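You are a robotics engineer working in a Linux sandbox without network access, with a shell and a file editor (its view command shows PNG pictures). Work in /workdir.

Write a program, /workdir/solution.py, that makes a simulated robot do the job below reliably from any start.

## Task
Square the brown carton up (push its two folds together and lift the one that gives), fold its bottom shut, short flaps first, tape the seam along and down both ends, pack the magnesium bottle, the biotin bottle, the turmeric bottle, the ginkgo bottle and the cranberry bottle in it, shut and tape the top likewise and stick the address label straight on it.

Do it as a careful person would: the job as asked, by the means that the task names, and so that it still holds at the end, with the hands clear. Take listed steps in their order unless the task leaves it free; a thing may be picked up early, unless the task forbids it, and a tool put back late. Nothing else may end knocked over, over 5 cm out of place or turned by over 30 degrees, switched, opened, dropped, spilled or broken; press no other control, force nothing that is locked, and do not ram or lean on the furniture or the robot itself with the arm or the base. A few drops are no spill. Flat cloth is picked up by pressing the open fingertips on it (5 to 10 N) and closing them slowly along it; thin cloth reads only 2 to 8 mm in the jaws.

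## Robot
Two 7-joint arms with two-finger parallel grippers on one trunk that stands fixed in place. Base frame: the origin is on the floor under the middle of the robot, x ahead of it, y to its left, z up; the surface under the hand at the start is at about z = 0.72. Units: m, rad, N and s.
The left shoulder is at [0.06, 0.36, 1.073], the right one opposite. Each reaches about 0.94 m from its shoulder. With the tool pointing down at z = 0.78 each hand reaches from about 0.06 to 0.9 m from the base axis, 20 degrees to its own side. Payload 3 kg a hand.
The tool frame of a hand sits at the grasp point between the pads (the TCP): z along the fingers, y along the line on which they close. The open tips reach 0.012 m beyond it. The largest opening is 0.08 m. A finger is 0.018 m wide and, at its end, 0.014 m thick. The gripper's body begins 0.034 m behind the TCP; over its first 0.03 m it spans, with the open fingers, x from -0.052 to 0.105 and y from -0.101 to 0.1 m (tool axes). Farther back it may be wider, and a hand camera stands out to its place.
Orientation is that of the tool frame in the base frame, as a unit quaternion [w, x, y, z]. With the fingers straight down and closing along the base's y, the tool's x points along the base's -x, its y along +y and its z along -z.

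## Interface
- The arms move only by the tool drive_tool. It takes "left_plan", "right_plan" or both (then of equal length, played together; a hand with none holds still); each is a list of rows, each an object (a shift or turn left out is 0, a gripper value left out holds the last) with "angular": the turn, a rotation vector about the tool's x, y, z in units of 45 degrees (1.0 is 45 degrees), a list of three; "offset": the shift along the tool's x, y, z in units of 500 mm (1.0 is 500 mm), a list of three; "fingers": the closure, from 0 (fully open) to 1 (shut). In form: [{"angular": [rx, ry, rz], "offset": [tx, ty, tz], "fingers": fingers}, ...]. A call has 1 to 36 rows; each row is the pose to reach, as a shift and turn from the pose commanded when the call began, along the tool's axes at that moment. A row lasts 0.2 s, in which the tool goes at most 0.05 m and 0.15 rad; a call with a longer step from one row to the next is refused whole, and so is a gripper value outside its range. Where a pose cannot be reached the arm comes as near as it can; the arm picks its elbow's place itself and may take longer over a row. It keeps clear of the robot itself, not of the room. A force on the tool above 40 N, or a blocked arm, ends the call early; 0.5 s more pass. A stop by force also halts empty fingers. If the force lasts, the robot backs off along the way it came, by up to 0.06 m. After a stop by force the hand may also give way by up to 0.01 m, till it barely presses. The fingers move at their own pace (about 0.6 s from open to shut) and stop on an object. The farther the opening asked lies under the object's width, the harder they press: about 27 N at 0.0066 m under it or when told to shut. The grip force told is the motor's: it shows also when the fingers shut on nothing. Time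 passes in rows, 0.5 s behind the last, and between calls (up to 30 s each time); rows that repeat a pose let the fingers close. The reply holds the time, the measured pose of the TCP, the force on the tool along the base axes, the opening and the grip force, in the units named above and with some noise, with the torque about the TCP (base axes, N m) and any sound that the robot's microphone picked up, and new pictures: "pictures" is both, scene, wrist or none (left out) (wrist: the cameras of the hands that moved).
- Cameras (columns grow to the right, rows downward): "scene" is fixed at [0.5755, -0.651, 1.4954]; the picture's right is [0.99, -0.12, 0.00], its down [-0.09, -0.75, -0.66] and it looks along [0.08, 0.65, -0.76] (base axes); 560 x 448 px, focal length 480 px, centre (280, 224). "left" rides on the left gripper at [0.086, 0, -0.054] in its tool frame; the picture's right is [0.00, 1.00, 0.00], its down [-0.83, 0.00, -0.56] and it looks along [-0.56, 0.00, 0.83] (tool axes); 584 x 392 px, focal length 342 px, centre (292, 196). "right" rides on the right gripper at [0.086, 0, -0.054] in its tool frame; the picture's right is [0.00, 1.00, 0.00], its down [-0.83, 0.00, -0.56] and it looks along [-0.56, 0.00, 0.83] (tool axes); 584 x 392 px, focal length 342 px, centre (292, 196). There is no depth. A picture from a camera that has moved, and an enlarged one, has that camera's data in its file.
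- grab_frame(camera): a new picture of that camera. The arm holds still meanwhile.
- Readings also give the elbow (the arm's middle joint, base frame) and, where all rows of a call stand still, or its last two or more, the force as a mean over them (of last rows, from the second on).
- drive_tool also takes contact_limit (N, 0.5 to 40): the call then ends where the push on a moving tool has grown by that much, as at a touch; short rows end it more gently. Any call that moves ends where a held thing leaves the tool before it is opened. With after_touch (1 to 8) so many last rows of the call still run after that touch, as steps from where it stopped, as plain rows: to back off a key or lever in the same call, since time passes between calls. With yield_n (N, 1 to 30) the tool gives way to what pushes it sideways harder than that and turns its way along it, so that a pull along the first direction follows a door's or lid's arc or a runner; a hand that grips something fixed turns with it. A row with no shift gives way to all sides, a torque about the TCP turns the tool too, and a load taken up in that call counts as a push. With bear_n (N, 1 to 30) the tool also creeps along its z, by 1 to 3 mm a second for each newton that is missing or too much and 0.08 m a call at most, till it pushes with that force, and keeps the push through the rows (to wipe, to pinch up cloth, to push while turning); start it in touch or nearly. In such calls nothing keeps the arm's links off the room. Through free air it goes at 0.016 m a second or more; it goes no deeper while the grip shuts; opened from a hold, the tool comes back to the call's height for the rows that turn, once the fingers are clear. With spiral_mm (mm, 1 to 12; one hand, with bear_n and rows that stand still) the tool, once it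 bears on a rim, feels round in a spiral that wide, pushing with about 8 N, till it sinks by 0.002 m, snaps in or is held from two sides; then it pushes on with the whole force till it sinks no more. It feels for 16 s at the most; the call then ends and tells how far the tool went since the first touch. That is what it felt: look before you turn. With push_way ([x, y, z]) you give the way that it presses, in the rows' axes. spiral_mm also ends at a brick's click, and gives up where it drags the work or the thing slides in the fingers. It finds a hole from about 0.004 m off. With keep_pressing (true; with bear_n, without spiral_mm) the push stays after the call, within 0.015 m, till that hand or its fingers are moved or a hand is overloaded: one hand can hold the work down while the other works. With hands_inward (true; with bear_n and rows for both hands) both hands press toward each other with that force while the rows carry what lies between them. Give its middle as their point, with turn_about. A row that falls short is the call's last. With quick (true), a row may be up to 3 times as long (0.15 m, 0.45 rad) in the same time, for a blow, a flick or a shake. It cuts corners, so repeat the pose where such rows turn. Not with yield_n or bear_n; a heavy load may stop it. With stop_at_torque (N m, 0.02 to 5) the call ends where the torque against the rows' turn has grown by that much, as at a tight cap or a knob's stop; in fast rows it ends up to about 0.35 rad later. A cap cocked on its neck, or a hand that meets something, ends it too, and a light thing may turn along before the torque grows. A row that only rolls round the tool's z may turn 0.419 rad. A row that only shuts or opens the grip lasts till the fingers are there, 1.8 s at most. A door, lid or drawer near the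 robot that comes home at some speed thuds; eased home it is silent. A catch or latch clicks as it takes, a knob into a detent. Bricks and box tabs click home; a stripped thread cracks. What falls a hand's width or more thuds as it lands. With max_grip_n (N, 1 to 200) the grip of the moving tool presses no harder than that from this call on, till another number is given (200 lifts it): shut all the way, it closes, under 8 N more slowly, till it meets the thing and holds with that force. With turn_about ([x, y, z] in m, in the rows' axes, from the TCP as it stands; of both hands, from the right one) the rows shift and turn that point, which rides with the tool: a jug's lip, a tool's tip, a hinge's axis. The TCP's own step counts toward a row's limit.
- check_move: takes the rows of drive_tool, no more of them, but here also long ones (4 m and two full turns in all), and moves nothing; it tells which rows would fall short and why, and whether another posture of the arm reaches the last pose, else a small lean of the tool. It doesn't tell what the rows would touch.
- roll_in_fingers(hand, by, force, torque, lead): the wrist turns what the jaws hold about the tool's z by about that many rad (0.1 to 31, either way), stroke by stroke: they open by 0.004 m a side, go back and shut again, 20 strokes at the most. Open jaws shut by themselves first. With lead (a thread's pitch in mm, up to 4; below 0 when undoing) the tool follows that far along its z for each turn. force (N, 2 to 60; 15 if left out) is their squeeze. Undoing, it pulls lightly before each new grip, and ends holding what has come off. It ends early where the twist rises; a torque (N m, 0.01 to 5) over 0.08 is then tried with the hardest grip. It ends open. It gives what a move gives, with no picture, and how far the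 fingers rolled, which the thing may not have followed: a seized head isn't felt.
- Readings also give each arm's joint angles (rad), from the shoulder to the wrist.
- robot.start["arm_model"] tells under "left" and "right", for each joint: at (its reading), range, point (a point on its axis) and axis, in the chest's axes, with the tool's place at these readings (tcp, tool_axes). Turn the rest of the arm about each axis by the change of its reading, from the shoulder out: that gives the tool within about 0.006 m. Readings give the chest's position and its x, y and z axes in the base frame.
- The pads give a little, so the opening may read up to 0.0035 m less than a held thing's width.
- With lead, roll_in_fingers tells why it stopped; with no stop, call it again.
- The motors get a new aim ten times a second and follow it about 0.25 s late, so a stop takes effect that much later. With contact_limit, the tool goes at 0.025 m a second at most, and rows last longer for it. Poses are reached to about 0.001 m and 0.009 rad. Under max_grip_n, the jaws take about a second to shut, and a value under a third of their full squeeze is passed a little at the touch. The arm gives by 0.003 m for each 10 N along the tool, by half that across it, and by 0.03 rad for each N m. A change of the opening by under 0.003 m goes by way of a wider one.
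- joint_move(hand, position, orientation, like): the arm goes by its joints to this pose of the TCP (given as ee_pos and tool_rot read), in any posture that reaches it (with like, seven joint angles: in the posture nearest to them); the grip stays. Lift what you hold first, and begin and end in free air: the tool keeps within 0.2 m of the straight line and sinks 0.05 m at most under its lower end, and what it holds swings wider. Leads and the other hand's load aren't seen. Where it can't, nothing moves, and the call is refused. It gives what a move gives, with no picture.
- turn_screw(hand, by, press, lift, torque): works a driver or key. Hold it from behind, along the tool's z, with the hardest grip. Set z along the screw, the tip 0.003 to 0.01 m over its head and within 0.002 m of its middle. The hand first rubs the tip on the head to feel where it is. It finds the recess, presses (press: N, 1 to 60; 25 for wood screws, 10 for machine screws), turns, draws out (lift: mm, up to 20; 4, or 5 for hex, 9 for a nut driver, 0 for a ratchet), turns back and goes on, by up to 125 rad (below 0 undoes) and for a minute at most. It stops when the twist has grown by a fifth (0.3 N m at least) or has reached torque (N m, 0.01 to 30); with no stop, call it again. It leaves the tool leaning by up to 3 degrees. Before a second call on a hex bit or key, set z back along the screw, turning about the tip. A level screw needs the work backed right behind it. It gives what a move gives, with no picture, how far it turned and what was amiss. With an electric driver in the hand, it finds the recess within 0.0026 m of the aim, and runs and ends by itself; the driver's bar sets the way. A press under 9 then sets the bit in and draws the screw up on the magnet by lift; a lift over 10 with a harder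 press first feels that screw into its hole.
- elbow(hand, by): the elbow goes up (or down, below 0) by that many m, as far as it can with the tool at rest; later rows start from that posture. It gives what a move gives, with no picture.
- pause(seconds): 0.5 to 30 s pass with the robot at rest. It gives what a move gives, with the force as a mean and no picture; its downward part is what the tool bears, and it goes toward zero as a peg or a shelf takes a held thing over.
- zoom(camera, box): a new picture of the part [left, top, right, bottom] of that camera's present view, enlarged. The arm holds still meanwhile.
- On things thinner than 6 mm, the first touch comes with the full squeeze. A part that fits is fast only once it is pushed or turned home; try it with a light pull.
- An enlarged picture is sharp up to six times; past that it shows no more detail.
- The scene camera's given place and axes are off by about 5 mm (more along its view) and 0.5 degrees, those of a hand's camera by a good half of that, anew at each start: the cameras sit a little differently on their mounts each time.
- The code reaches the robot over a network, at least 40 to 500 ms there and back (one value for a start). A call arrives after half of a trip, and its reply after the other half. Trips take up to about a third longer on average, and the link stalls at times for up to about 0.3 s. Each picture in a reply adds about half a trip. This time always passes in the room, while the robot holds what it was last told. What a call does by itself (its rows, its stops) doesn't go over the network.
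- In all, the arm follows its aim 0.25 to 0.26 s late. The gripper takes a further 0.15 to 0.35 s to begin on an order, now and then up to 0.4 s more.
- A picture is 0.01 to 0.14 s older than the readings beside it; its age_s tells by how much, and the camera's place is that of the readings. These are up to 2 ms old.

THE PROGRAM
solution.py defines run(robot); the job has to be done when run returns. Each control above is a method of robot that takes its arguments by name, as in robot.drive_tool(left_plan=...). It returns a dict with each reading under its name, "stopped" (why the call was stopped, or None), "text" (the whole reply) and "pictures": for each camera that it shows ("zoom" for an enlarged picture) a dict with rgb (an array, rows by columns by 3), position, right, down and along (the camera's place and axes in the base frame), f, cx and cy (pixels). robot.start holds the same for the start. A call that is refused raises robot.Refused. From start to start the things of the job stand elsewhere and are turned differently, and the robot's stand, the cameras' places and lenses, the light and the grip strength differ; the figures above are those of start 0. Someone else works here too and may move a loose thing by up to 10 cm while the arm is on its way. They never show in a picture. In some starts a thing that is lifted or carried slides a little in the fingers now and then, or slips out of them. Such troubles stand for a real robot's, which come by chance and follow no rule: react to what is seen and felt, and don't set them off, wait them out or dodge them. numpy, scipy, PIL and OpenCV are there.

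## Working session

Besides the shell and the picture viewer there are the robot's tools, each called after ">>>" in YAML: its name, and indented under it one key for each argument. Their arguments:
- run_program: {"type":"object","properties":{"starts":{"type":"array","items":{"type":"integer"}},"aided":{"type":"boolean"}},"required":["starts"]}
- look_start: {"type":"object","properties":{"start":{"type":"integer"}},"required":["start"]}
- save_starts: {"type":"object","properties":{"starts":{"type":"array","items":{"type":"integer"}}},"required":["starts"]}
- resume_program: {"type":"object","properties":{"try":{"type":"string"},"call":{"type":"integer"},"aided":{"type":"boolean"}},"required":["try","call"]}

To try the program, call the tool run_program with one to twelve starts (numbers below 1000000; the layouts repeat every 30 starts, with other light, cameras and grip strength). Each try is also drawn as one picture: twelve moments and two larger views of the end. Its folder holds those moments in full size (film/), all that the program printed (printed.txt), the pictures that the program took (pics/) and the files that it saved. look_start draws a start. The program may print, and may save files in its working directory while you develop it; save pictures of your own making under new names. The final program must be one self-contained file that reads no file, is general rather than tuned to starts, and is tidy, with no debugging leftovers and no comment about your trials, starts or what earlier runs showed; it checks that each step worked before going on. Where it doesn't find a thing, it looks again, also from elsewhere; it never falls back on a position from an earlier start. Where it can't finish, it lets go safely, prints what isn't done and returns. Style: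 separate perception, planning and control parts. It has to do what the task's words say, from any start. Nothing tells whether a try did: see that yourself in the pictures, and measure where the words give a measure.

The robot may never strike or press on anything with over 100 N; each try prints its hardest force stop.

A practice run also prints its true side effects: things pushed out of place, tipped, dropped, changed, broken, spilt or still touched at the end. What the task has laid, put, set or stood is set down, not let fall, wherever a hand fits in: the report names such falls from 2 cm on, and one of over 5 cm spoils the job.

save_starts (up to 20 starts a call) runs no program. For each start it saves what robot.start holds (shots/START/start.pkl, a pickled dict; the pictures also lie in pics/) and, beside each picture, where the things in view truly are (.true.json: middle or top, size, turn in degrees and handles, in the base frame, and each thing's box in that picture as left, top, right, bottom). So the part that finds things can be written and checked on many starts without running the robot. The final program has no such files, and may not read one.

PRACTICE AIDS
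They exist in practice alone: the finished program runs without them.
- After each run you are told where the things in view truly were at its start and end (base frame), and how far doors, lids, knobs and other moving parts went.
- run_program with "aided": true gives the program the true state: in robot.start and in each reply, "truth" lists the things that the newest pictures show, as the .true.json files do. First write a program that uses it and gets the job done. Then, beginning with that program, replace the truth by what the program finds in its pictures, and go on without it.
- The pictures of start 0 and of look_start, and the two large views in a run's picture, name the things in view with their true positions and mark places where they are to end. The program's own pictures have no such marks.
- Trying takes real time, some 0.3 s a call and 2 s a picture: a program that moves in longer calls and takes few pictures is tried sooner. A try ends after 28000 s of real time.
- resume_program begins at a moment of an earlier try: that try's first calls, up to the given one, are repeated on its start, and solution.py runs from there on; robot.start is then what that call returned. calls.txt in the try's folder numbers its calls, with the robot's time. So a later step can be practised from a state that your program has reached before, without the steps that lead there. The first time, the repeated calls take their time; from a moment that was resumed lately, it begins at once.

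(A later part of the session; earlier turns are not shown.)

View /workdir/viz/a.png

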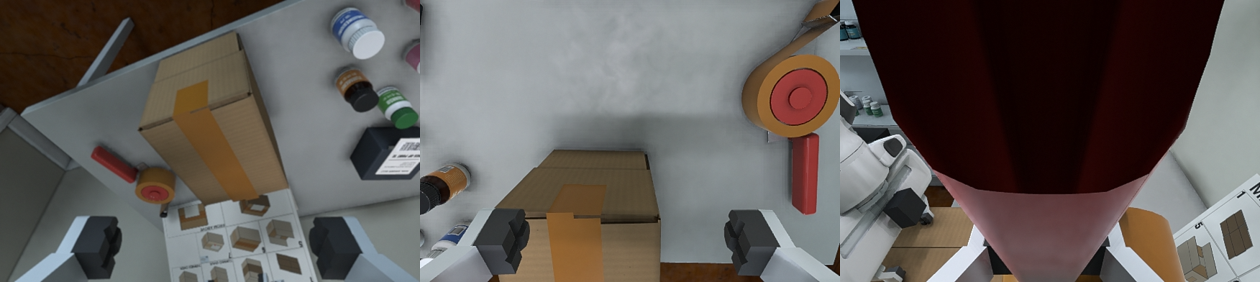

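```bash
cd /workdir; wc -l dev/src/*.py; cat mk.sh; cat dev/hook.py; cat dev/src/00_base.py dev/src/10_things.py
```

```text
  106 dev/src/00_base.py
  113 dev/src/10_things.py
  385 dev/src/15_perception.py
  344 dev/src/20_planning.py
  173 dev/src/30_control.py
  676 dev/src/40_job.py
 1797 total
#!/bin/bash
# mk.sh final | mk.sh "{cfg}"
cd /workdir
if [ "$1" = final ]; then cat dev/src/*.py > solution.py
else (cat dev/src/*.py; echo "_CFG=${1:-dict()}"; cat dev/hook.py; [ -n "$2" ] && cat $2) > solution.py; fi
python3 -m pyflakes solution.py 2>/dev/null | head; python3 -m py_compile solution.py; wc -l solution.py

# ---- dev hook
import pickle as _pk, os as _os, time as _time, traceback as _tb, json as _json
from PIL import Image as _Im
_L=open('log.txt','w')
_print=print
def log(*a): _print(*a,file=_L,flush=True)
def print(*a): _print(*a); log('PRINT',*a)
np.set_printoptions(precision=3,suppress=True,linewidth=200)
class _Rob:
    def __init__(s,r): s._r=r; s.n=0; s.start=r.start; s.Refused=r.Refused; s.truth={}; s.t=0; s.C=open('trace.txt','w')
    def __getattr__(s,k):
        f=getattr(s._r,k)
        def g(**kw):
            fr=[x for x in _tb.extract_stack() if x.name in Job.__dict__ or x.name in Roller.__dict__]
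            where='%s:%d'%(fr[-1].name,fr[-1].lineno) if fr else ''
            try: r=f(**kw)
            except s.Refused as e: log('REFUSED',where,str(e)[:200]); raise
            s.n+=1; s.t=r.get('time_s',s.t)
            if r.get('truth'): s.truth={t['name']:t for t in r['truth']}
            if 'left_ee_pos' in r:
                ex=[l for l in r['text'].split('\n') if not l.startswith(('left_','right_','time_s','chest','stops so far','left joints','right joints','pictures'))]
                print_=lambda *a:_print(*a,file=s.C,flush=True)
                print_(s.n,'%.0f'%s.t,k[:5],where,*['%s %s F%s g%.4f q%s'%(h[0].upper(),np.round(r[h+'_ee_pos'],4),np.round(r[h+'_wrist_force'],1),r[h+'_finger_gap'],np.round(r[h+'_joint angles'],1)) for h in HANDS if h+'_plan' in kw or kw.get('hand')==h],'|',' '.join(ex)[:260])
                ex=[l for l in ex if 'as much as was asked' not in l and l not in('heard: rip','heard: rip, rip')]
                if ex and k=='drive_tool': log('  TEXT',s.n,where,' '.join(ex)[:260])
            return r
        return g
def _fmt(c): return ' '.join('%s=%s'%(k,v if isinstance(v,str) else '%.3f'%v if k in 'xyz' else '%.0f'%v) for k,v in c.items()) if c else str(c)
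_view=Job.view
def _v(s,hand):
    v=_view(s,hand); r=s.arms.robot; _Im.fromarray(v.rgb.astype(np.uint8)).save('v%03d.png'%r.n)
    _pk.dump(dict(told=tuple(v.told),f=v.focal,c=v.centre,hand=hand,grey=v.camera.grey,mount=v.camera.mount,hands={h:tuple(s.arms.pose(h).opened(s.arms.gap(h))) for h in HANDS},truth=r.truth,carton=s.carton,expected=s.expected),open('v%03d.pkl'%r.n,'wb'))
    return v
Job.view=_v
_tc=track_carton
def track_carton(views,guesses):
    c,sup=_tc(views,guesses); T=_R.truth
    tr=' '.join(sorted('%s=%.0f'%(''.join(w[0] for w in n.split()[2:]),t['now']) for n,t in T.items() if 'now' in t and abs(t['now'])>2.5 and 'carton' in n))
    k=T.get('brown carton'); e=''
    if k and c:
        F=carton_frame(c); d=min((F.point(vec(s*WIDTH/2*cos(c['corner']),s*(WIDTH/2*sin(c['corner'])+CARD/2),0))-k['centre'] for s in (1,-1)),key=np.linalg.norm); e='err %s %.0f'%((d*1000).round(0),wrap(c['yaw']-k['yaw'],90))
    log('  see',_R.n,_fmt(c).replace('stance=',''),'sup %.2f'%sup,e,tr); return c,sup
def _wrap(name,tn):
    f=globals()[name]
    def g(views,*a):
        r=f(views,*a); t=_R.truth.get(tn(*a)); log('  '+name,_R.n,tn(*a),_fmt(r),'err %s'%((vec(r['x'],r['y'])-t['centre'][:2])*1000).round(0) if r and t else t and t['centre'] or ''); return r
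    globals()[name]=g
_wrap('find_gun',lambda:'red tape gun'); _wrap('find_bottle',lambda b,*a:b.name+' bottle'); _wrap('find_label',lambda *a:'address label')
_ns=Job.next_step
def _plain(o):
    if isinstance(o,Pose): return ('POSE',)+tuple(o)
    if isinstance(o,Camera): return ('CAM',o.__dict__)
    if isinstance(o,Bottle): return ('BOT',o.name)
    if isinstance(o,dict): return {k:_plain(v) for k,v in o.items()}
    return o
def _rich(o):
    if isinstance(o,tuple) and o and isinstance(o[0],str):
        if o[0]=='POSE': return Pose(*o[1:])
        if o[0]=='CAM': c=Camera(o[1]['hand']); c.__dict__.update(o[1]); return c
        if o[0]=='BOT': return next(b for b in BOTTLES if b.name==o[1])
    if isinstance(o,dict): return {k:_rich(v) for k,v in o.items()}
    return o
def _n(s):
    st=_ns(s); r=s.arms.robot; nm=st and st.__name__
    log('STEP',nm,'call',r.n,'t=%.0f'%r.t,'wall %.0f'%(_time.time()-_T0))
    _pk.dump({k:_plain(v) for k,v in s.__dict__.items() if k!='arms'},open('state%d.pkl'%r.n,'wb'))
    if nm in _CFG.get('stop',[]) or max(s.tries.values(),default=0)>_CFG.get('maxtries',99) or s.tries.get('trouble',0)>_CFG.get('maxtrouble',99): raise SystemError
    return st
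Job.next_step=_n
_ra=Roller.follow
def _r(s,path,trim):
    n=_R.n; trim=_ra(s,path,trim); log('  roll',n,_R.n-n,len(path),(trim*1000).round(0),'grip %.0f'%s.arms.reply['right_grasp_force']); return trim
Roller.follow=_r
_gs=find_gun_seat
def find_gun_seat(v,h):
    r=_gs(v,h); t=_R.truth.get('red tape gun'); log('  seat',_R.n,r and {k:round(float(x),4) for k,x in r.items()},(h.local(t['centre'])*1000).round(1) if t else ''); return r
_run=run
def run(robot):
    global _R,_T0
    _R=_Rob(robot); _T0=_time.time()
    if _CFG.get('state'):
        def sv(s):
            s.__dict__.update(_rich(_pk.load(open(_CFG['state'],'rb')))); s.tries=Counter(); _R.n=_CFG.get('n',int(_CFG['state'].split('state')[-1][:-4])); exec(_CFG.get('pre',''),{**globals(),'s':s})
        Job.survey=sv
    try: _run(_R)
    except SystemError: log('STOPPED by dev')
    except Exception: log(_tb.format_exc()[-1500:]); raise
    log('END t=%.0f calls %d wall %.0f'%(_R.t,_R.n,_time.time()-_T0))
"""Set up a flat carton, tape its bottom, pack five bottles, tape its top and label it.

The parts: geometry, the things of the job, perception (pictures to places), planning (places to
paths of the hands), control (paths to calls of the robot) and the job, which runs and checks each step.
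Lengths are in metres and angles in degrees; places are in the base frame unless said otherwise.
"""
from collections import Counter
from typing import NamedTuple, Optional

import cv2
import numpy as np
from scipy.spatial.transform import Rotation

# ======================================================================================== geometry

X, Y, Z = np.eye(3)
HANDS = ("left", "right")
SIDE = {"left": 1, "right": -1}


def vec(*values):
    return np.array(values, float)


def unit(v):
    return np.asarray(v, float) / np.linalg.norm(v)


def cos(degrees):
    return np.cos(np.radians(degrees))


def sin(degrees):
    return np.sin(np.radians(degrees))


def wrap(degrees, period=360):
    """The same angle, brought as near to zero as its period allows."""
    return (degrees + period / 2) % period - period / 2


def turn(axis, degrees):
    return Rotation.from_rotvec(unit(axis) * np.radians(degrees)).as_matrix()


def rotation_between(start, end):
    """The rotation vector (rad, in the axes of start) that leads from one orientation to another."""
    return Rotation.from_matrix(start.T @ end).as_rotvec()


def axes(z, x):
    """The orientation with this z axis and its x axis as near to x as can be."""
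    z = unit(z)
    x = unit(x - z * (x @ z))
    return np.column_stack([x, np.cross(z, x), z])


class Pose(NamedTuple):
    """A frame; for a hand also the opening of its fingers (None leaves them as they are)."""
    p: np.ndarray
    R: np.ndarray
    gap: Optional[float] = None

    def moved(self, shift):
        return self._replace(p=self.p + shift)

    def opened(self, gap):
        return self._replace(gap=gap)

    def at_height(self, z):
        return self._replace(p=vec(self.p[0], self.p[1], z))

    def point(self, local):
        return self.p + np.asarray(local) @ self.R.T

    def local(self, point):
        return (np.asarray(point) - self.p) @ self.R

    def inverse(self):
        return Pose(-self.p @ self.R, self.R.T)

    def __matmul__(self, other):
        return Pose(self.point(other.p), self.R @ other.R, other.gap)


def level(x, y, z, yaw):
    return Pose(vec(x, y, z), turn(Z, yaw))


def box(corner, a, b, c):
    """The eight corners of the box spanned by three edges."""
    return np.array([corner + i * a + j * b + k * c for i in (0, 1) for j in (0, 1) for k in (0, 1)])


def block(xs, ys, zs):
    return np.array([(x, y, z) for x in xs for y in ys for z in zs], float)


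def drum(x, y, radius, low, high, sides=24):
    """The corners of an upright prism that stands for a cylinder."""
    angles = np.arange(sides) * 360 / sides
    return np.array([(x + radius * cos(a), y + radius * sin(a), z) for z in (low, high) for a in angles])


DOWN = axes(-Z, -X)

# =========================================================================== the things of the job
# A shape is a list of convex solids, each given by its corners; a state is a dict of named numbers.

TABLE = 0.72
LENGTH, WIDTH, WALL, FLAP, CARD = 0.21, 0.15, 0.111, 0.0757, 0.0034
SIDE_WALL, END_WALL = (WIDTH + CARD) / 2, (LENGTH + CARD) / 2
SHORT_DROP, SLOT = 0.004, 0.0035
FLAPS = ("right", "far", "left", "near")
LYING, UPSIDE_DOWN, ON_END, UPRIGHT = "lying", "upside down", "on end", "upright"


def new_carton(stance, x, y, yaw, corner=90.0, **flaps):
    """The state of the carton. Its flaps are those of the end being worked on: 0 is open, 90 shut."""
    return {"stance": stance, "x": x, "y": y, "yaw": yaw, "corner": corner, **dict.fromkeys(FLAPS, 0.0), **flaps}


def place_of(thing, z=TABLE):
    return level(thing["x"], thing["y"], z, thing.get("yaw", 0.0))


def carton_frame(carton):
    """The middle of the walls: x along the long ones, z toward the flaps being worked on."""
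    corner = carton["corner"]
    if carton["stance"] == LYING:
        local = Pose(vec(0, -WIDTH / 2 * cos(corner), CARD + WIDTH / 2 * sin(corner)), axes(-X, -Y))
    elif carton["stance"] == ON_END:
        local = Pose((LENGTH / 2 + CARD) * Z, axes(-X, Z) @ turn(Z, 90 - corner))
    else:
        local = Pose((WALL / 2 + (FLAP if carton["stance"] == UPSIDE_DOWN else CARD / 2)) * Z, np.eye(3))
    return place_of(carton) @ local


def rim_frame(carton):
    """The middle of the hinges of the long flaps."""
    return carton_frame(carton) @ Pose(WALL / 2 * Z, np.eye(3))


def lid_frame(carton):
    """The middle of the outer face of the shut flaps."""
    return rim_frame(carton).moved(CARD / 2 * Z)


def carton_shape(carton):
    across = WIDTH * vec(cos(carton["corner"]), sin(carton["corner"]), 0)
    start = -(LENGTH * X + across) / 2
    other_end = 0.0 if carton["stance"] in (LYING, UPSIDE_DOWN) else 90.0
    panels = []
    for name, edge in zip(FLAPS, (LENGTH * X, across, -LENGTH * X, -across)):
        along = unit(edge)
        out = vec(along[1], -along[0], 0)
        panels.append(box(start - WALL / 2 * Z, edge, CARD * out, WALL * Z))
        for up, angle in ((Z, carton[name]), (-Z, other_end)):
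            hinge = start + SLOT * along + CARD / 2 * out + (WALL / 2 - SHORT_DROP * (name in ("far", "near"))) * up
            face = CARD * (out * cos(angle) + up * sin(angle))
            panels.append(box(hinge - face / 2, edge - 2 * SLOT * along, face, FLAP * (up * cos(angle) - out * sin(angle))))
        start = start + edge
    return list(carton_frame(carton).point(panels))


class Bottle(NamedTuple):
    name: str
    width: float
    height: float
    cap_width: float
    cap_colour: str
    band_colour: str

    def shape(self, state):
        x, y, top = state["x"], state["y"], TABLE + self.height
        return [drum(x, y, self.cap_width / 2, top - 0.015, top), drum(x, y, self.width / 2 - 0.0006, TABLE + 0.002, top - 0.026)]


BOTTLES = (Bottle("magnesium", 0.048, 0.088, 0.040, "pale", "blue"),
           Bottle("biotin", 0.042, 0.076, 0.034, "pale", "pink"),
           Bottle("turmeric", 0.048, 0.086, 0.040, "black", "card"),
           Bottle("ginkgo", 0.045, 0.082, 0.0375, "green", "green"),
           Bottle("cranberry", 0.045, 0.084, 0.0375, "red", "red"))

# The tape gun lies on its side, x from the handle toward the roller.
GUN_HANDLE = block((-0.153, -0.024), (-0.027, -0.007), (0.014, 0.044))
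GUN_ROLL, GUN_ROLL_RADIUS, GUN_HUB_RADIUS, GUN_HUB_TOP = vec(0.035, 0.010), 0.055, 0.037, 0.056
GUN_GRIP = Pose(vec(-0.03, -0.017, 0.032), DOWN)


def gun_shape(gun):
    """The red parts of the tape gun."""
    hub = drum(*GUN_ROLL, GUN_HUB_RADIUS, GUN_HUB_TOP - 0.002, GUN_HUB_TOP)
    return [place_of(gun).point(part) for part in (GUN_HANDLE, hub)]


def seat_shift(seat):
    """In the tool's frame: how a held thing has pivoted between the pads and sunk along the fingers."""
    return Pose(vec(0, seat["aside"], seat["sink"]), turn(Y, seat["pivot"]))


# The label's x runs along it, away from the end that stands out over the feeder's peel bar.
LABEL_LENGTH, LABEL_WIDTH, LABEL_ON_FEEDER = 0.114, 0.076, TABLE + 0.075


def label_shape(label):
    sheet = block((-LABEL_LENGTH / 2, LABEL_LENGTH / 2), (-LABEL_WIDTH / 2, LABEL_WIDTH / 2), (0,))
    return [place_of(label, label["z"]).point(sheet)]


def hand_shape(pose):
    """The fingers and the body of a gripper."""
    parts = [block((-0.032, 0.032), (-0.102, 0.102), (-0.11, -0.036))]
    for side in (1, -1):
        pad = side * (pose.gap / 2 + vec(-0.002, 0.018))
        root = side * (pose.gap / 2 + vec(0.0, 0.05))
        parts.append(np.vstack([block((-0.011, 0.011), pad, (0.014,)), block((-0.016, 0.016), root, (-0.036,))]))
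    return [pose.point(part) for part in parts]
```

```bash
cd /workdir; cat dev/src/15_perception.py
```

```text
# ====================================================================================== perception

CELL = 0.004
MAP_X, MAP_Y = np.arange(0.40, 1.08, CELL), np.arange(-0.70, 0.44, CELL)


def ramp(value, zero, one):
    return np.clip((value - zero) / (one - zero), 0, 1)


# How well a pixel fits a colour, from log(red/green), log(green/blue) and log brightness against the table.
COLOURS = {
    "card": lambda a, b, v: ramp(a + b, .15, .33) * ramp(a + b, 1.35, 1.05) * ramp(b - .5 * a, -.02, .06) * ramp(a, 0, .06),
    "red": lambda a, b, v: ramp(a - 1.3 * np.abs(b), .1, .35),
    "green": lambda a, b, v: ramp(-a, .05, .18) * ramp(b, 0, .12),
    "blue": lambda a, b, v: ramp(-a - b, .12, .3) * ramp(-b, .06, .15),
    "pink": lambda a, b, v: ramp(a, .06, .18) * ramp(-b, .01, .08) * ramp(a, .8, .55),
    "grey": lambda a, b, v: ramp(np.hypot(a, b), .18, .1),
    "pale": lambda a, b, v: ramp(np.hypot(a, b), .18, .1) * ramp(v, -1.2, .3),
    "white": lambda a, b, v: ramp(np.hypot(a, b), .3, .18) * ramp(v, -.1, .3),
    "black": lambda a, b, v: ramp(np.hypot(a, b), .22, .12) * ramp(v, -.5, -.9),
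}


class Camera:
    """What has been learnt about a hand camera: the table's grey in it, and how it sits on its mount."""
    MOUNT = {"tx": .003, "ty": .003, "tz": .003, "rx": .3, "ry": .3, "rz": .3}

    def __init__(self, hand):
        self.hand = hand
        self.grey = None
        self.mount = {hand + name: 0.0 for name in self.MOUNT}

    def offset(self, trial):
        values = [trial.get(name, value) for name, value in self.mount.items()]
        return Pose(vec(*values[:3]), Rotation.from_rotvec(values[3:], degrees=True).as_matrix())


class View:
    """A picture with its camera's place; what the grippers hide is left out."""

    def __init__(self, picture, camera, hands):
        self.camera = camera
        self.told = Pose(np.array(picture["position"]), np.column_stack([picture[k] for k in ("right", "down", "along")]))
        self.focal, self.centre = picture["f"], vec(picture["cx"], picture["cy"]) - 0.5
        self.rgb = picture["rgb"].astype(np.float32)
        self.size = self.rgb.shape[:2]
        self.log = np.log(cv2.GaussianBlur(self.rgb, (0, 0), 0.8) + 4)
        self.maps = {}
        parts = [part for hand, pose in hands.items() for part in hand_shape(pose)[hand == camera.hand:]]
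        self.clear = 1.0 - self.silhouette(parts)
        if camera.grey is None:
            camera.grey = self._table_grey()

    def _table_grey(self):
        pixels = self.log[self.clear > 0][::7]
        pixels = pixels[pixels[:, 1] > np.percentile(pixels[:, 1], 35)]
        tint = np.zeros(2)
        for reach in (0.25, 0.12, 0.06):
            chroma = -np.diff(pixels, axis=1)
            near = np.linalg.norm(chroma - tint, axis=1) < reach
            tint = np.median(chroma[near], axis=0)
        return np.median(pixels[near, 1]) + vec(tint[0], 0, -tint[1])

    def colour(self, name):
        if name not in self.maps:
            r, g, b = np.moveaxis(self.log - self.camera.grey, 2, 0)
            self.maps[name] = COLOURS[name](r - g, g - b, (r + g + b) / 3).astype(np.float32)
        return self.maps[name]

    def project(self, points, trial=None):
        local = (self.told @ self.camera.offset(trial or {})).local(points)
        return self.centre + self.focal * local[..., :2] / np.maximum(local[..., 2:], 0.005)

    def silhouette(self, shape, shrink=1):
        mask = np.zeros((self.size[0] // shrink, self.size[1] // shrink), np.uint8)
        pixels = ((self.project(np.vstack(shape)) + 0.5) / shrink - 0.5) * 16
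        for corners in np.split(pixels.astype(np.int32), np.cumsum([len(solid) for solid in shape])[:-1]):
            cv2.fillConvexPoly(mask, cv2.convexHull(corners), 1, cv2.LINE_8, 4)
        return mask.astype(np.float32)

    @staticmethod
    def read(image, pixels):
        """The image's values at a table of pixels; zero beyond its border."""
        pixels = np.asarray(pixels, np.float32)
        return cv2.remap(image, pixels[..., 0], pixels[..., 1], cv2.INTER_LINEAR)

    def outline(self, shape, spacing=4):
        """Points on the shape's silhouette, as weights of its corners, and the outward normals there."""
        corners = self.project(np.vstack(shape))
        weights, normals, first = [], [], 0
        for solid in shape:
            hull = first + cv2.convexHull(corners[first:first + len(solid)].astype(np.float32), returnPoints=False)[:, 0]
            first += len(solid)
            for i, j in zip(hull, np.roll(hull, -1)):
                edge = corners[j] - corners[i]
                count = min(int(np.linalg.norm(edge) / spacing + 0.7), 200)
                for t in (np.arange(count) + 0.5) / max(count, 1):
                    weights.append(np.zeros(len(corners)))
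                    weights[-1][[i, j]] = 1 - t, t
                    normals.append(unit((edge[1], -edge[0])))
        weights, normals = np.reshape(weights, (-1, len(corners))), np.reshape(normals, (-1, 2))
        if not len(weights):
            return weights, normals
        probes = (weights @ corners)[:, None] + normals[:, None] * vec(-5, 1.5, 5)[:, None]
        keep = (self.read(self.clear, probes).min(1) > 0.99) & (self.read(self.silhouette(shape), probes)[:, 1:].max(1) < 0.6)
        return weights[keep], normals[keep]

    def edges(self, pixels, normals, colour, reach):
        """How far along each normal the thing's edge lies, and whether one was found."""
        def profile(image, offsets):
            return self.read(image, pixels[:, None] + normals[:, None] * offsets[..., None])

        offsets = np.arange(-reach - 3, reach + 4.0)
        values = profile(self.colour(colour), offsets)[..., None] if colour else 2.5 * profile(self.log, offsets)
        inside = (values[:, :-6] + values[:, 1:-5] + values[:, 2:-4]) / 3
        outside = (values[:, 4:-2] + values[:, 5:-1] + values[:, 6:]) / 3
        contrast = (inside - outside)[..., 0] if colour else np.linalg.norm(inside - outside, axis=2)
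        best = np.argmax(contrast * (1 - 0.5 * (offsets[3:-3] / reach) ** 2), axis=1)
        rough = offsets[3:-3][best]
        rgb = profile(self.rgb, rough[:, None] + np.arange(-2.75, 3, 0.5))
        inner, outer = rgb[:, :2].mean(1, keepdims=True), rgb[:, -2:].mean(1, keepdims=True)
        share = ((rgb - outer) * (inner - outer)).sum(2) / (((inner - outer) ** 2).sum(2) + 1e-6)
        return rough - 3 + 0.5 * np.clip(share, 0, 1).sum(1), contrast[np.arange(len(best)), best] > 0.35


def fit(shape_of, guess, spread, views, colour, reaches=(10, 6, 4, 3, 3)):
    """Adjust the numbers named in spread, which tells how unsure each is, till the outline lies on the edges seen.

    Gives the state and the share of its outline that the pictures bear out.
    """
    names, sigma = list(spread), vec(*spread.values())
    state, support = dict(guess), 0.0
    for reach in reaches:
        shape = shape_of(state)
        trials = [state] + [{**state, name: state[name] + 0.01 * spread[name]} for name in names]
        corners = [np.vstack(shape_of(trial)) for trial in trials]
        normal, pull = np.eye(len(names)), vec(*(guess[name] - state[name] for name in names)) / sigma
        seen = agreed = 0
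        for view in views:
            weights, normals = view.outline(shape)
            if not len(weights):
                continue
            pixels = np.array([view.project(weights @ points, trial) for points, trial in zip(corners, trials)])
            misfit, found = view.edges(pixels[0], normals, colour, reach)
            slope = ((pixels[1:] - pixels[0]) * normals).sum(2) / 0.01
            trust = 0.25 * found / (1 + (misfit / (0.35 * reach)) ** 2) ** 2
            normal += (slope * trust) @ slope.T
            pull += (slope * trust) @ misfit
            seen += len(weights)
            agreed += np.sum(found & (np.abs(misfit) < 2))
        for name, change in zip(names, np.linalg.solve(normal, pull) * sigma):
            state[name] += change
        support = agreed / max(seen, 20)
    return state, support


def climb(shape_of, guess, steps, views, colour):
    """Adjust the numbers named in steps, coarsely, till the silhouette covers most of the colour and little else."""
    gains = [cv2.resize((view.colour(colour) - 0.5) * view.clear, None, fx=0.25, fy=0.25, interpolation=cv2.INTER_AREA)
             for view in views]

    def score(state):
        shape = shape_of(state)
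        return (sum(np.sum(view.silhouette(shape, 4) * gain) for view, gain in zip(views, gains))
                - 3 * sum(abs(state[name] - guess[name]) / step for name, step in steps.items()))

    state, best = guess, score(guess)
    for scale in (1, 0.5, 0.25):
        for _ in range(12):
            trials = [{**state, name: state[name] + k * scale * step} for name, step in steps.items() for k in (-2, -1, 1, 2)]
            scores = [score(trial) for trial in trials]
            if max(scores) <= best:
                break
            state, best = trials[int(np.argmax(scores))], max(scores)
    return state


def ground_map(views, colour, z, nearer=0.0):
    """How well the pictures show this colour at each place of the level plane at height z; 0.25 where unseen.

    With nearer, each place is looked at so much closer to the camera, on the face of what may stand there.
    """
    places = np.dstack([*np.meshgrid(MAP_X, MAP_Y, indexing="ij"), np.full((len(MAP_X), len(MAP_Y)), z)])
    total, count = 0.0025, 0.01
    for view in views:
        toward = (view.told.p - places) * (X + Y)
        pixels = view.project(places + nearer * toward / (np.linalg.norm(toward, axis=2, keepdims=True) + 1e-6))
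        total = total + view.read(view.colour(colour) * view.clear, pixels)
        count = count + view.read(view.clear, pixels)
    return total / count


def patch(xs, ys, step=0.008):
    """Points that fill a rectangle."""
    return np.array([(x, y) for x in np.linspace(*xs, int(np.ptp(xs) / step) + 1)
                     for y in np.linspace(*ys, int(np.ptp(ys) / step) + 1)])


def ring(radius, centre=(0, 0), count=12):
    return drum(*centre, radius, 0, 0, count)[:count, :2]


def scan(layers, yaws=(0,)):
    """For each place and turn, how well a pattern fits; a layer is a ground map, points of the pattern and a weight."""
    margin = int(0.32 / CELL)
    scores = np.zeros((len(yaws), len(MAP_X), len(MAP_Y)), np.float32)
    for ground, points, weight in layers:
        padded = np.pad(ground.astype(np.float32), margin) * weight / len(points)
        for score, yaw in zip(scores, yaws):
            for i, j in np.rint(points @ turn(Z, yaw)[:2, :2].T / CELL).astype(int) + margin:
                score += padded[i:i + len(MAP_X), j:j + len(MAP_Y)]
    return scores


def best_place(scores, yaws=(0,)):
    k, i, j = np.unravel_index(np.argmax(scores), scores.shape)
    return {"x": MAP_X[i], "y": MAP_Y[j], "yaw": float(yaws[k])}, scores[k, i, j]


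PLACE = {"x": 0.02, "y": 0.02, "yaw": 5.0}


def find_flat_carton(views):
    card, yaws = ground_map(views, "card", TABLE + 0.008), np.arange(-60, 61, 4)
    around = np.vstack([patch((x, x), (-0.25, 0.1), 0.02) for x in (-0.145, 0.145)]
                       + [patch((-0.12, 0.12), (y, y), 0.02) for y in (-0.27, 0.12)])
    place, _ = best_place(scan([(card, patch((-0.12, 0.12), (-0.245, 0.095), 0.024), 1), (card, around, -0.7)], yaws), yaws)
    carton, support = fit(carton_shape, new_carton(LYING, **place, corner=2.0), PLACE, views, "card")
    return carton if support > 0.5 else None


def calibrate(cameras, carton, views):
    """Learn how the cameras sit on their mounts from the flat carton, seen with the hands turned different ways."""
    state, spread = {**carton, "lift": 0.0}, {**PLACE, "lift": 0.003}
    for hand, camera in cameras.items():
        state.update(camera.mount)
        spread.update({hand + name: sigma for name, sigma in Camera.MOUNT.items()})
    state, _ = fit(lambda trial: [panel + trial["lift"] * Z for panel in carton_shape(trial)],
                   state, spread, views, "card", (8, 6, 4, 3, 3, 3))
    for camera in cameras.values():
        camera.mount = {name: state[name] for name in camera.mount}
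    return {name: state[name] for name in carton}


def find_gun(views):
    hub, handle = (ground_map(views, "red", TABLE + z) for z in (GUN_HUB_TOP, 0.04))
    yaws = np.arange(-180, 180, 5)
    layers = [(hub, np.vstack([ring(0.012, GUN_ROLL, 4), ring(0.03, GUN_ROLL)]), 0.5), (hub, ring(0.046, GUN_ROLL), -0.3),
              (handle, patch((-0.15, -0.035), (-0.018, -0.018)), 0.5)]
    place, score = best_place(scan(layers, yaws), yaws)
    gun, support = fit(gun_shape, place, PLACE, views, "red")
    return gun if score > 0.55 and support > 0.5 else None


def find_gun_seat(view, hand):
    """How the tape gun sits in the fingers, from its handle right under that hand's camera."""
    def shape(seat):
        handle = np.maximum(GUN_HANDLE, vec(-0.115, -1, -1))
        return [(hand @ seat_shift(seat) @ GUN_GRIP.inverse()).point(handle)]

    seat = climb(shape, {"aside": 0.0, "sink": 0.0, "pivot": 0.0}, {"sink": 0.004, "pivot": 4.0}, [view], "red")
    seat, support = fit(shape, seat, {"aside": 0.002, "sink": 0.003, "pivot": 4.0}, [view], "red", (14, 8, 4, 3))
    return seat if support > 0.4 else None


def find_label(views, z, yaws, carton=None):
    """The label at this height: anywhere, or on the carton."""
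    white, grey = ground_map(views, "white", z), ground_map(views, "grey", z)
    half_x, half_y = LABEL_LENGTH / 2, LABEL_WIDTH / 2

    def border(grow):
        xs, ys = (-half_x - grow, half_x + grow), (-half_y - grow, half_y + grow)
        return np.vstack([patch(xs, (y, y)) for y in ys] + [patch((x, x), ys) for x in xs])

    layers = [(white, border(-0.004), 0.7), (grey, border(-0.02), 0.3), (white, border(0.005), -0.8)]
    allowed = np.hypot(MAP_X[:, None] - carton["x"], MAP_Y - carton["y"]) < 0.11 if carton else 1
    place, score = best_place(scan(layers, yaws) * allowed, yaws)
    label, support = fit(label_shape, {**place, "z": z}, PLACE, views, "white", (6, 4, 3, 3))
    return label if score > 0.5 and support > 0.5 else None


def snap(shape_of, state, views):
    """The place nearby at which the shape's outline meets the clearest edges, and how clear they are."""
    shape, shifts = shape_of(state), patch((-0.014, 0.014), (-0.014, 0.014), 0.002) @ np.eye(2, 3)
    contrasts = [np.zeros((len(shifts), 5))]
    for view in views:
        weights, normals = view.outline(shape)
        if len(weights):
            pixels = view.project(weights @ np.vstack(shape) + shifts[:, None])
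            step = view.read(view.log, pixels + 1.5 * normals) - view.read(view.log, pixels - 1.5 * normals)
            contrasts.append(np.tanh(np.linalg.norm(step, axis=2) / 0.25))
    clarity = np.hstack(contrasts).mean(1)
    dx, dy, _ = shifts[np.argmax(clarity)]
    return {**state, "x": state["x"] + dx, "y": state["y"] + dy}, clarity.max()


def find_bottle(views, bottle, near=None):
    """Colours tell where the bottle may stand; its outline tells at which of these places it does.

    Near where it is believed to be, its band need not show: seen from straight above, it is hidden.
    """
    radius = bottle.cap_width / 2
    top = ground_map(views, bottle.cap_colour, TABLE + bottle.height)
    cap = scan([(top, np.vstack([ring(0.3 * radius, count=4), ring(0.7 * radius)]), 1)])[0]
    alone = ramp(scan([(top, ring(1.5 * radius), 1)])[0], 2.0, 0.0)
    band = scan([(ground_map(views, bottle.band_colour, TABLE + z, bottle.width / 2), ring(0.007, count=4), 1 / 3)
                 for z in (0.017, 0.027, 0.037)])[0]
    if near:
        band = np.maximum(band, 0.3 * ramp(np.hypot(MAP_X[:, None] - near["x"], MAP_Y - near["y"]), 0.07, 0.03))
    hopes, found = cap * alone * band, []
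    for _ in range(5):
        place, _ = best_place(hopes[None])
        hopes[np.ix_(np.abs(MAP_X - place["x"]) < 0.025, np.abs(MAP_Y - place["y"]) < 0.025)] = 0
        place, clarity = snap(bottle.shape, place, views)
        cell = np.argmin(np.abs(MAP_X - place["x"])), np.argmin(np.abs(MAP_Y - place["y"]))
        found.append((clarity * ramp(cap[cell], 0.25, 0.55) * ramp(band[cell], 0.03, 0.3), place))
    score, place = max(found, key=lambda entry: entry[0])
    state, support = fit(bottle.shape, place, {"x": 0.005, "y": 0.005}, views, None, (4, 3))
    return state if score > 0.35 and support > 0.5 else None


def find_table_edge(views):
    """The x of the table's front edge, from pictures taken above the table."""
    pale = ground_map(views, "pale", TABLE)[:, np.abs(MAP_Y) < 0.4]
    rise = pale[3:] + pale[2:-1] - pale[1:-2] - pale[:-3]
    return MAP_X[1 + np.argmax(np.clip(rise, -0.3, 0.3).mean(1))] + CELL / 2


def bare_table(views):
    """For each place of the map, how much of the table around it is seen to be bare."""
    return scan([(ground_map(views, "grey", TABLE), np.vstack([ring(0.02), ring(0.05)]), 1)])[0]


def with_other_flaps(carton):
    """The standing carton with its flaps in the other ways in which they come to rest."""
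    ways = ((88, 25, 25), (88, 50, 50), (88, 90, 90), (88, -80, 40), (88, -80, -80), (0, -80, -80), (0, 0, 0))
    return [{**carton, "far": short, "near": short, "left": left, "right": right}
            for short, left, right in ways if carton["stance"] in (UPSIDE_DOWN, UPRIGHT)]


def track_carton(views, guesses):
    """The carton's state, sought from each of the guesses in turn, and how well the pictures bear it out."""
    best, best_support = None, 0.0
    for guess in guesses + with_other_flaps(guesses[-1]):
        steps, spread = {"x": 0.016, "y": 0.016, "yaw": 6.0}, {**PLACE, "corner": 4.0}
        if guess["stance"] == LYING:
            steps["corner"] = 8.0
        elif guess["stance"] != ON_END:
            steps.update(dict.fromkeys(FLAPS, 16.0))
            spread.update(dict.fromkeys(FLAPS, 6.0))
        state, support = fit(carton_shape, climb(carton_shape, guess, steps, views, "card"), spread, views, "card")
        if support > best_support + 0.03:
            best, best_support = state, support
        if best_support > 0.74:
            break
    if best and max(best["left"], best["right"]) > 35:
        best.update({name: 88.0 for name in ("far", "near") if best[name] > 45})
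    return best, best_support


def taped_share(views, points, facing, aside):
    """The share of these points of a face that look unlike the card to both sides, in the best view."""
    shares = [0.0]
    for view in views:
        pixels = view.project(np.array([points, points + aside, points - aside]))
        seen = view.read(view.clear, pixels).min(0) > 0.99
        if unit(view.told.p - points.mean(0)) @ facing > 0.2 and seen.mean() > 0.5:
            colours = view.read(view.log, pixels)[:, seen]
            change = colours[0] - colours[1:]
            unlike, redder = np.linalg.norm(change, axis=2).min(0) > 0.15, (change[..., 0] - change[..., 1]).min(0) > 0.05
            shares.append(np.mean(unlike | redder))
    return max(shares)


def bare_parts_of_seam(views, carton):
    """Which of the seam and its two ends show no tape."""
    rim = rim_frame(carton)
    parts = {"along the seam": (np.insert(patch((-0.1, 0.1), (-0.01, 0.01), 0.01), 2, CARD / 2, axis=1), Z)}
    for name, end in (("down the far end", 1), ("down the near end", -1)):
        wall = np.insert(patch((-0.01, 0.01), (-0.034, -0.01), 0.005), 0, end * (END_WALL + CARD / 2), axis=1)
        parts[name] = (wall, end * X)
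    return [name for name, (points, facing) in parts.items()
            if taped_share(views, rim.point(points), rim.R @ facing, 0.05 * rim.R[:, 1]) < 0.8]
```

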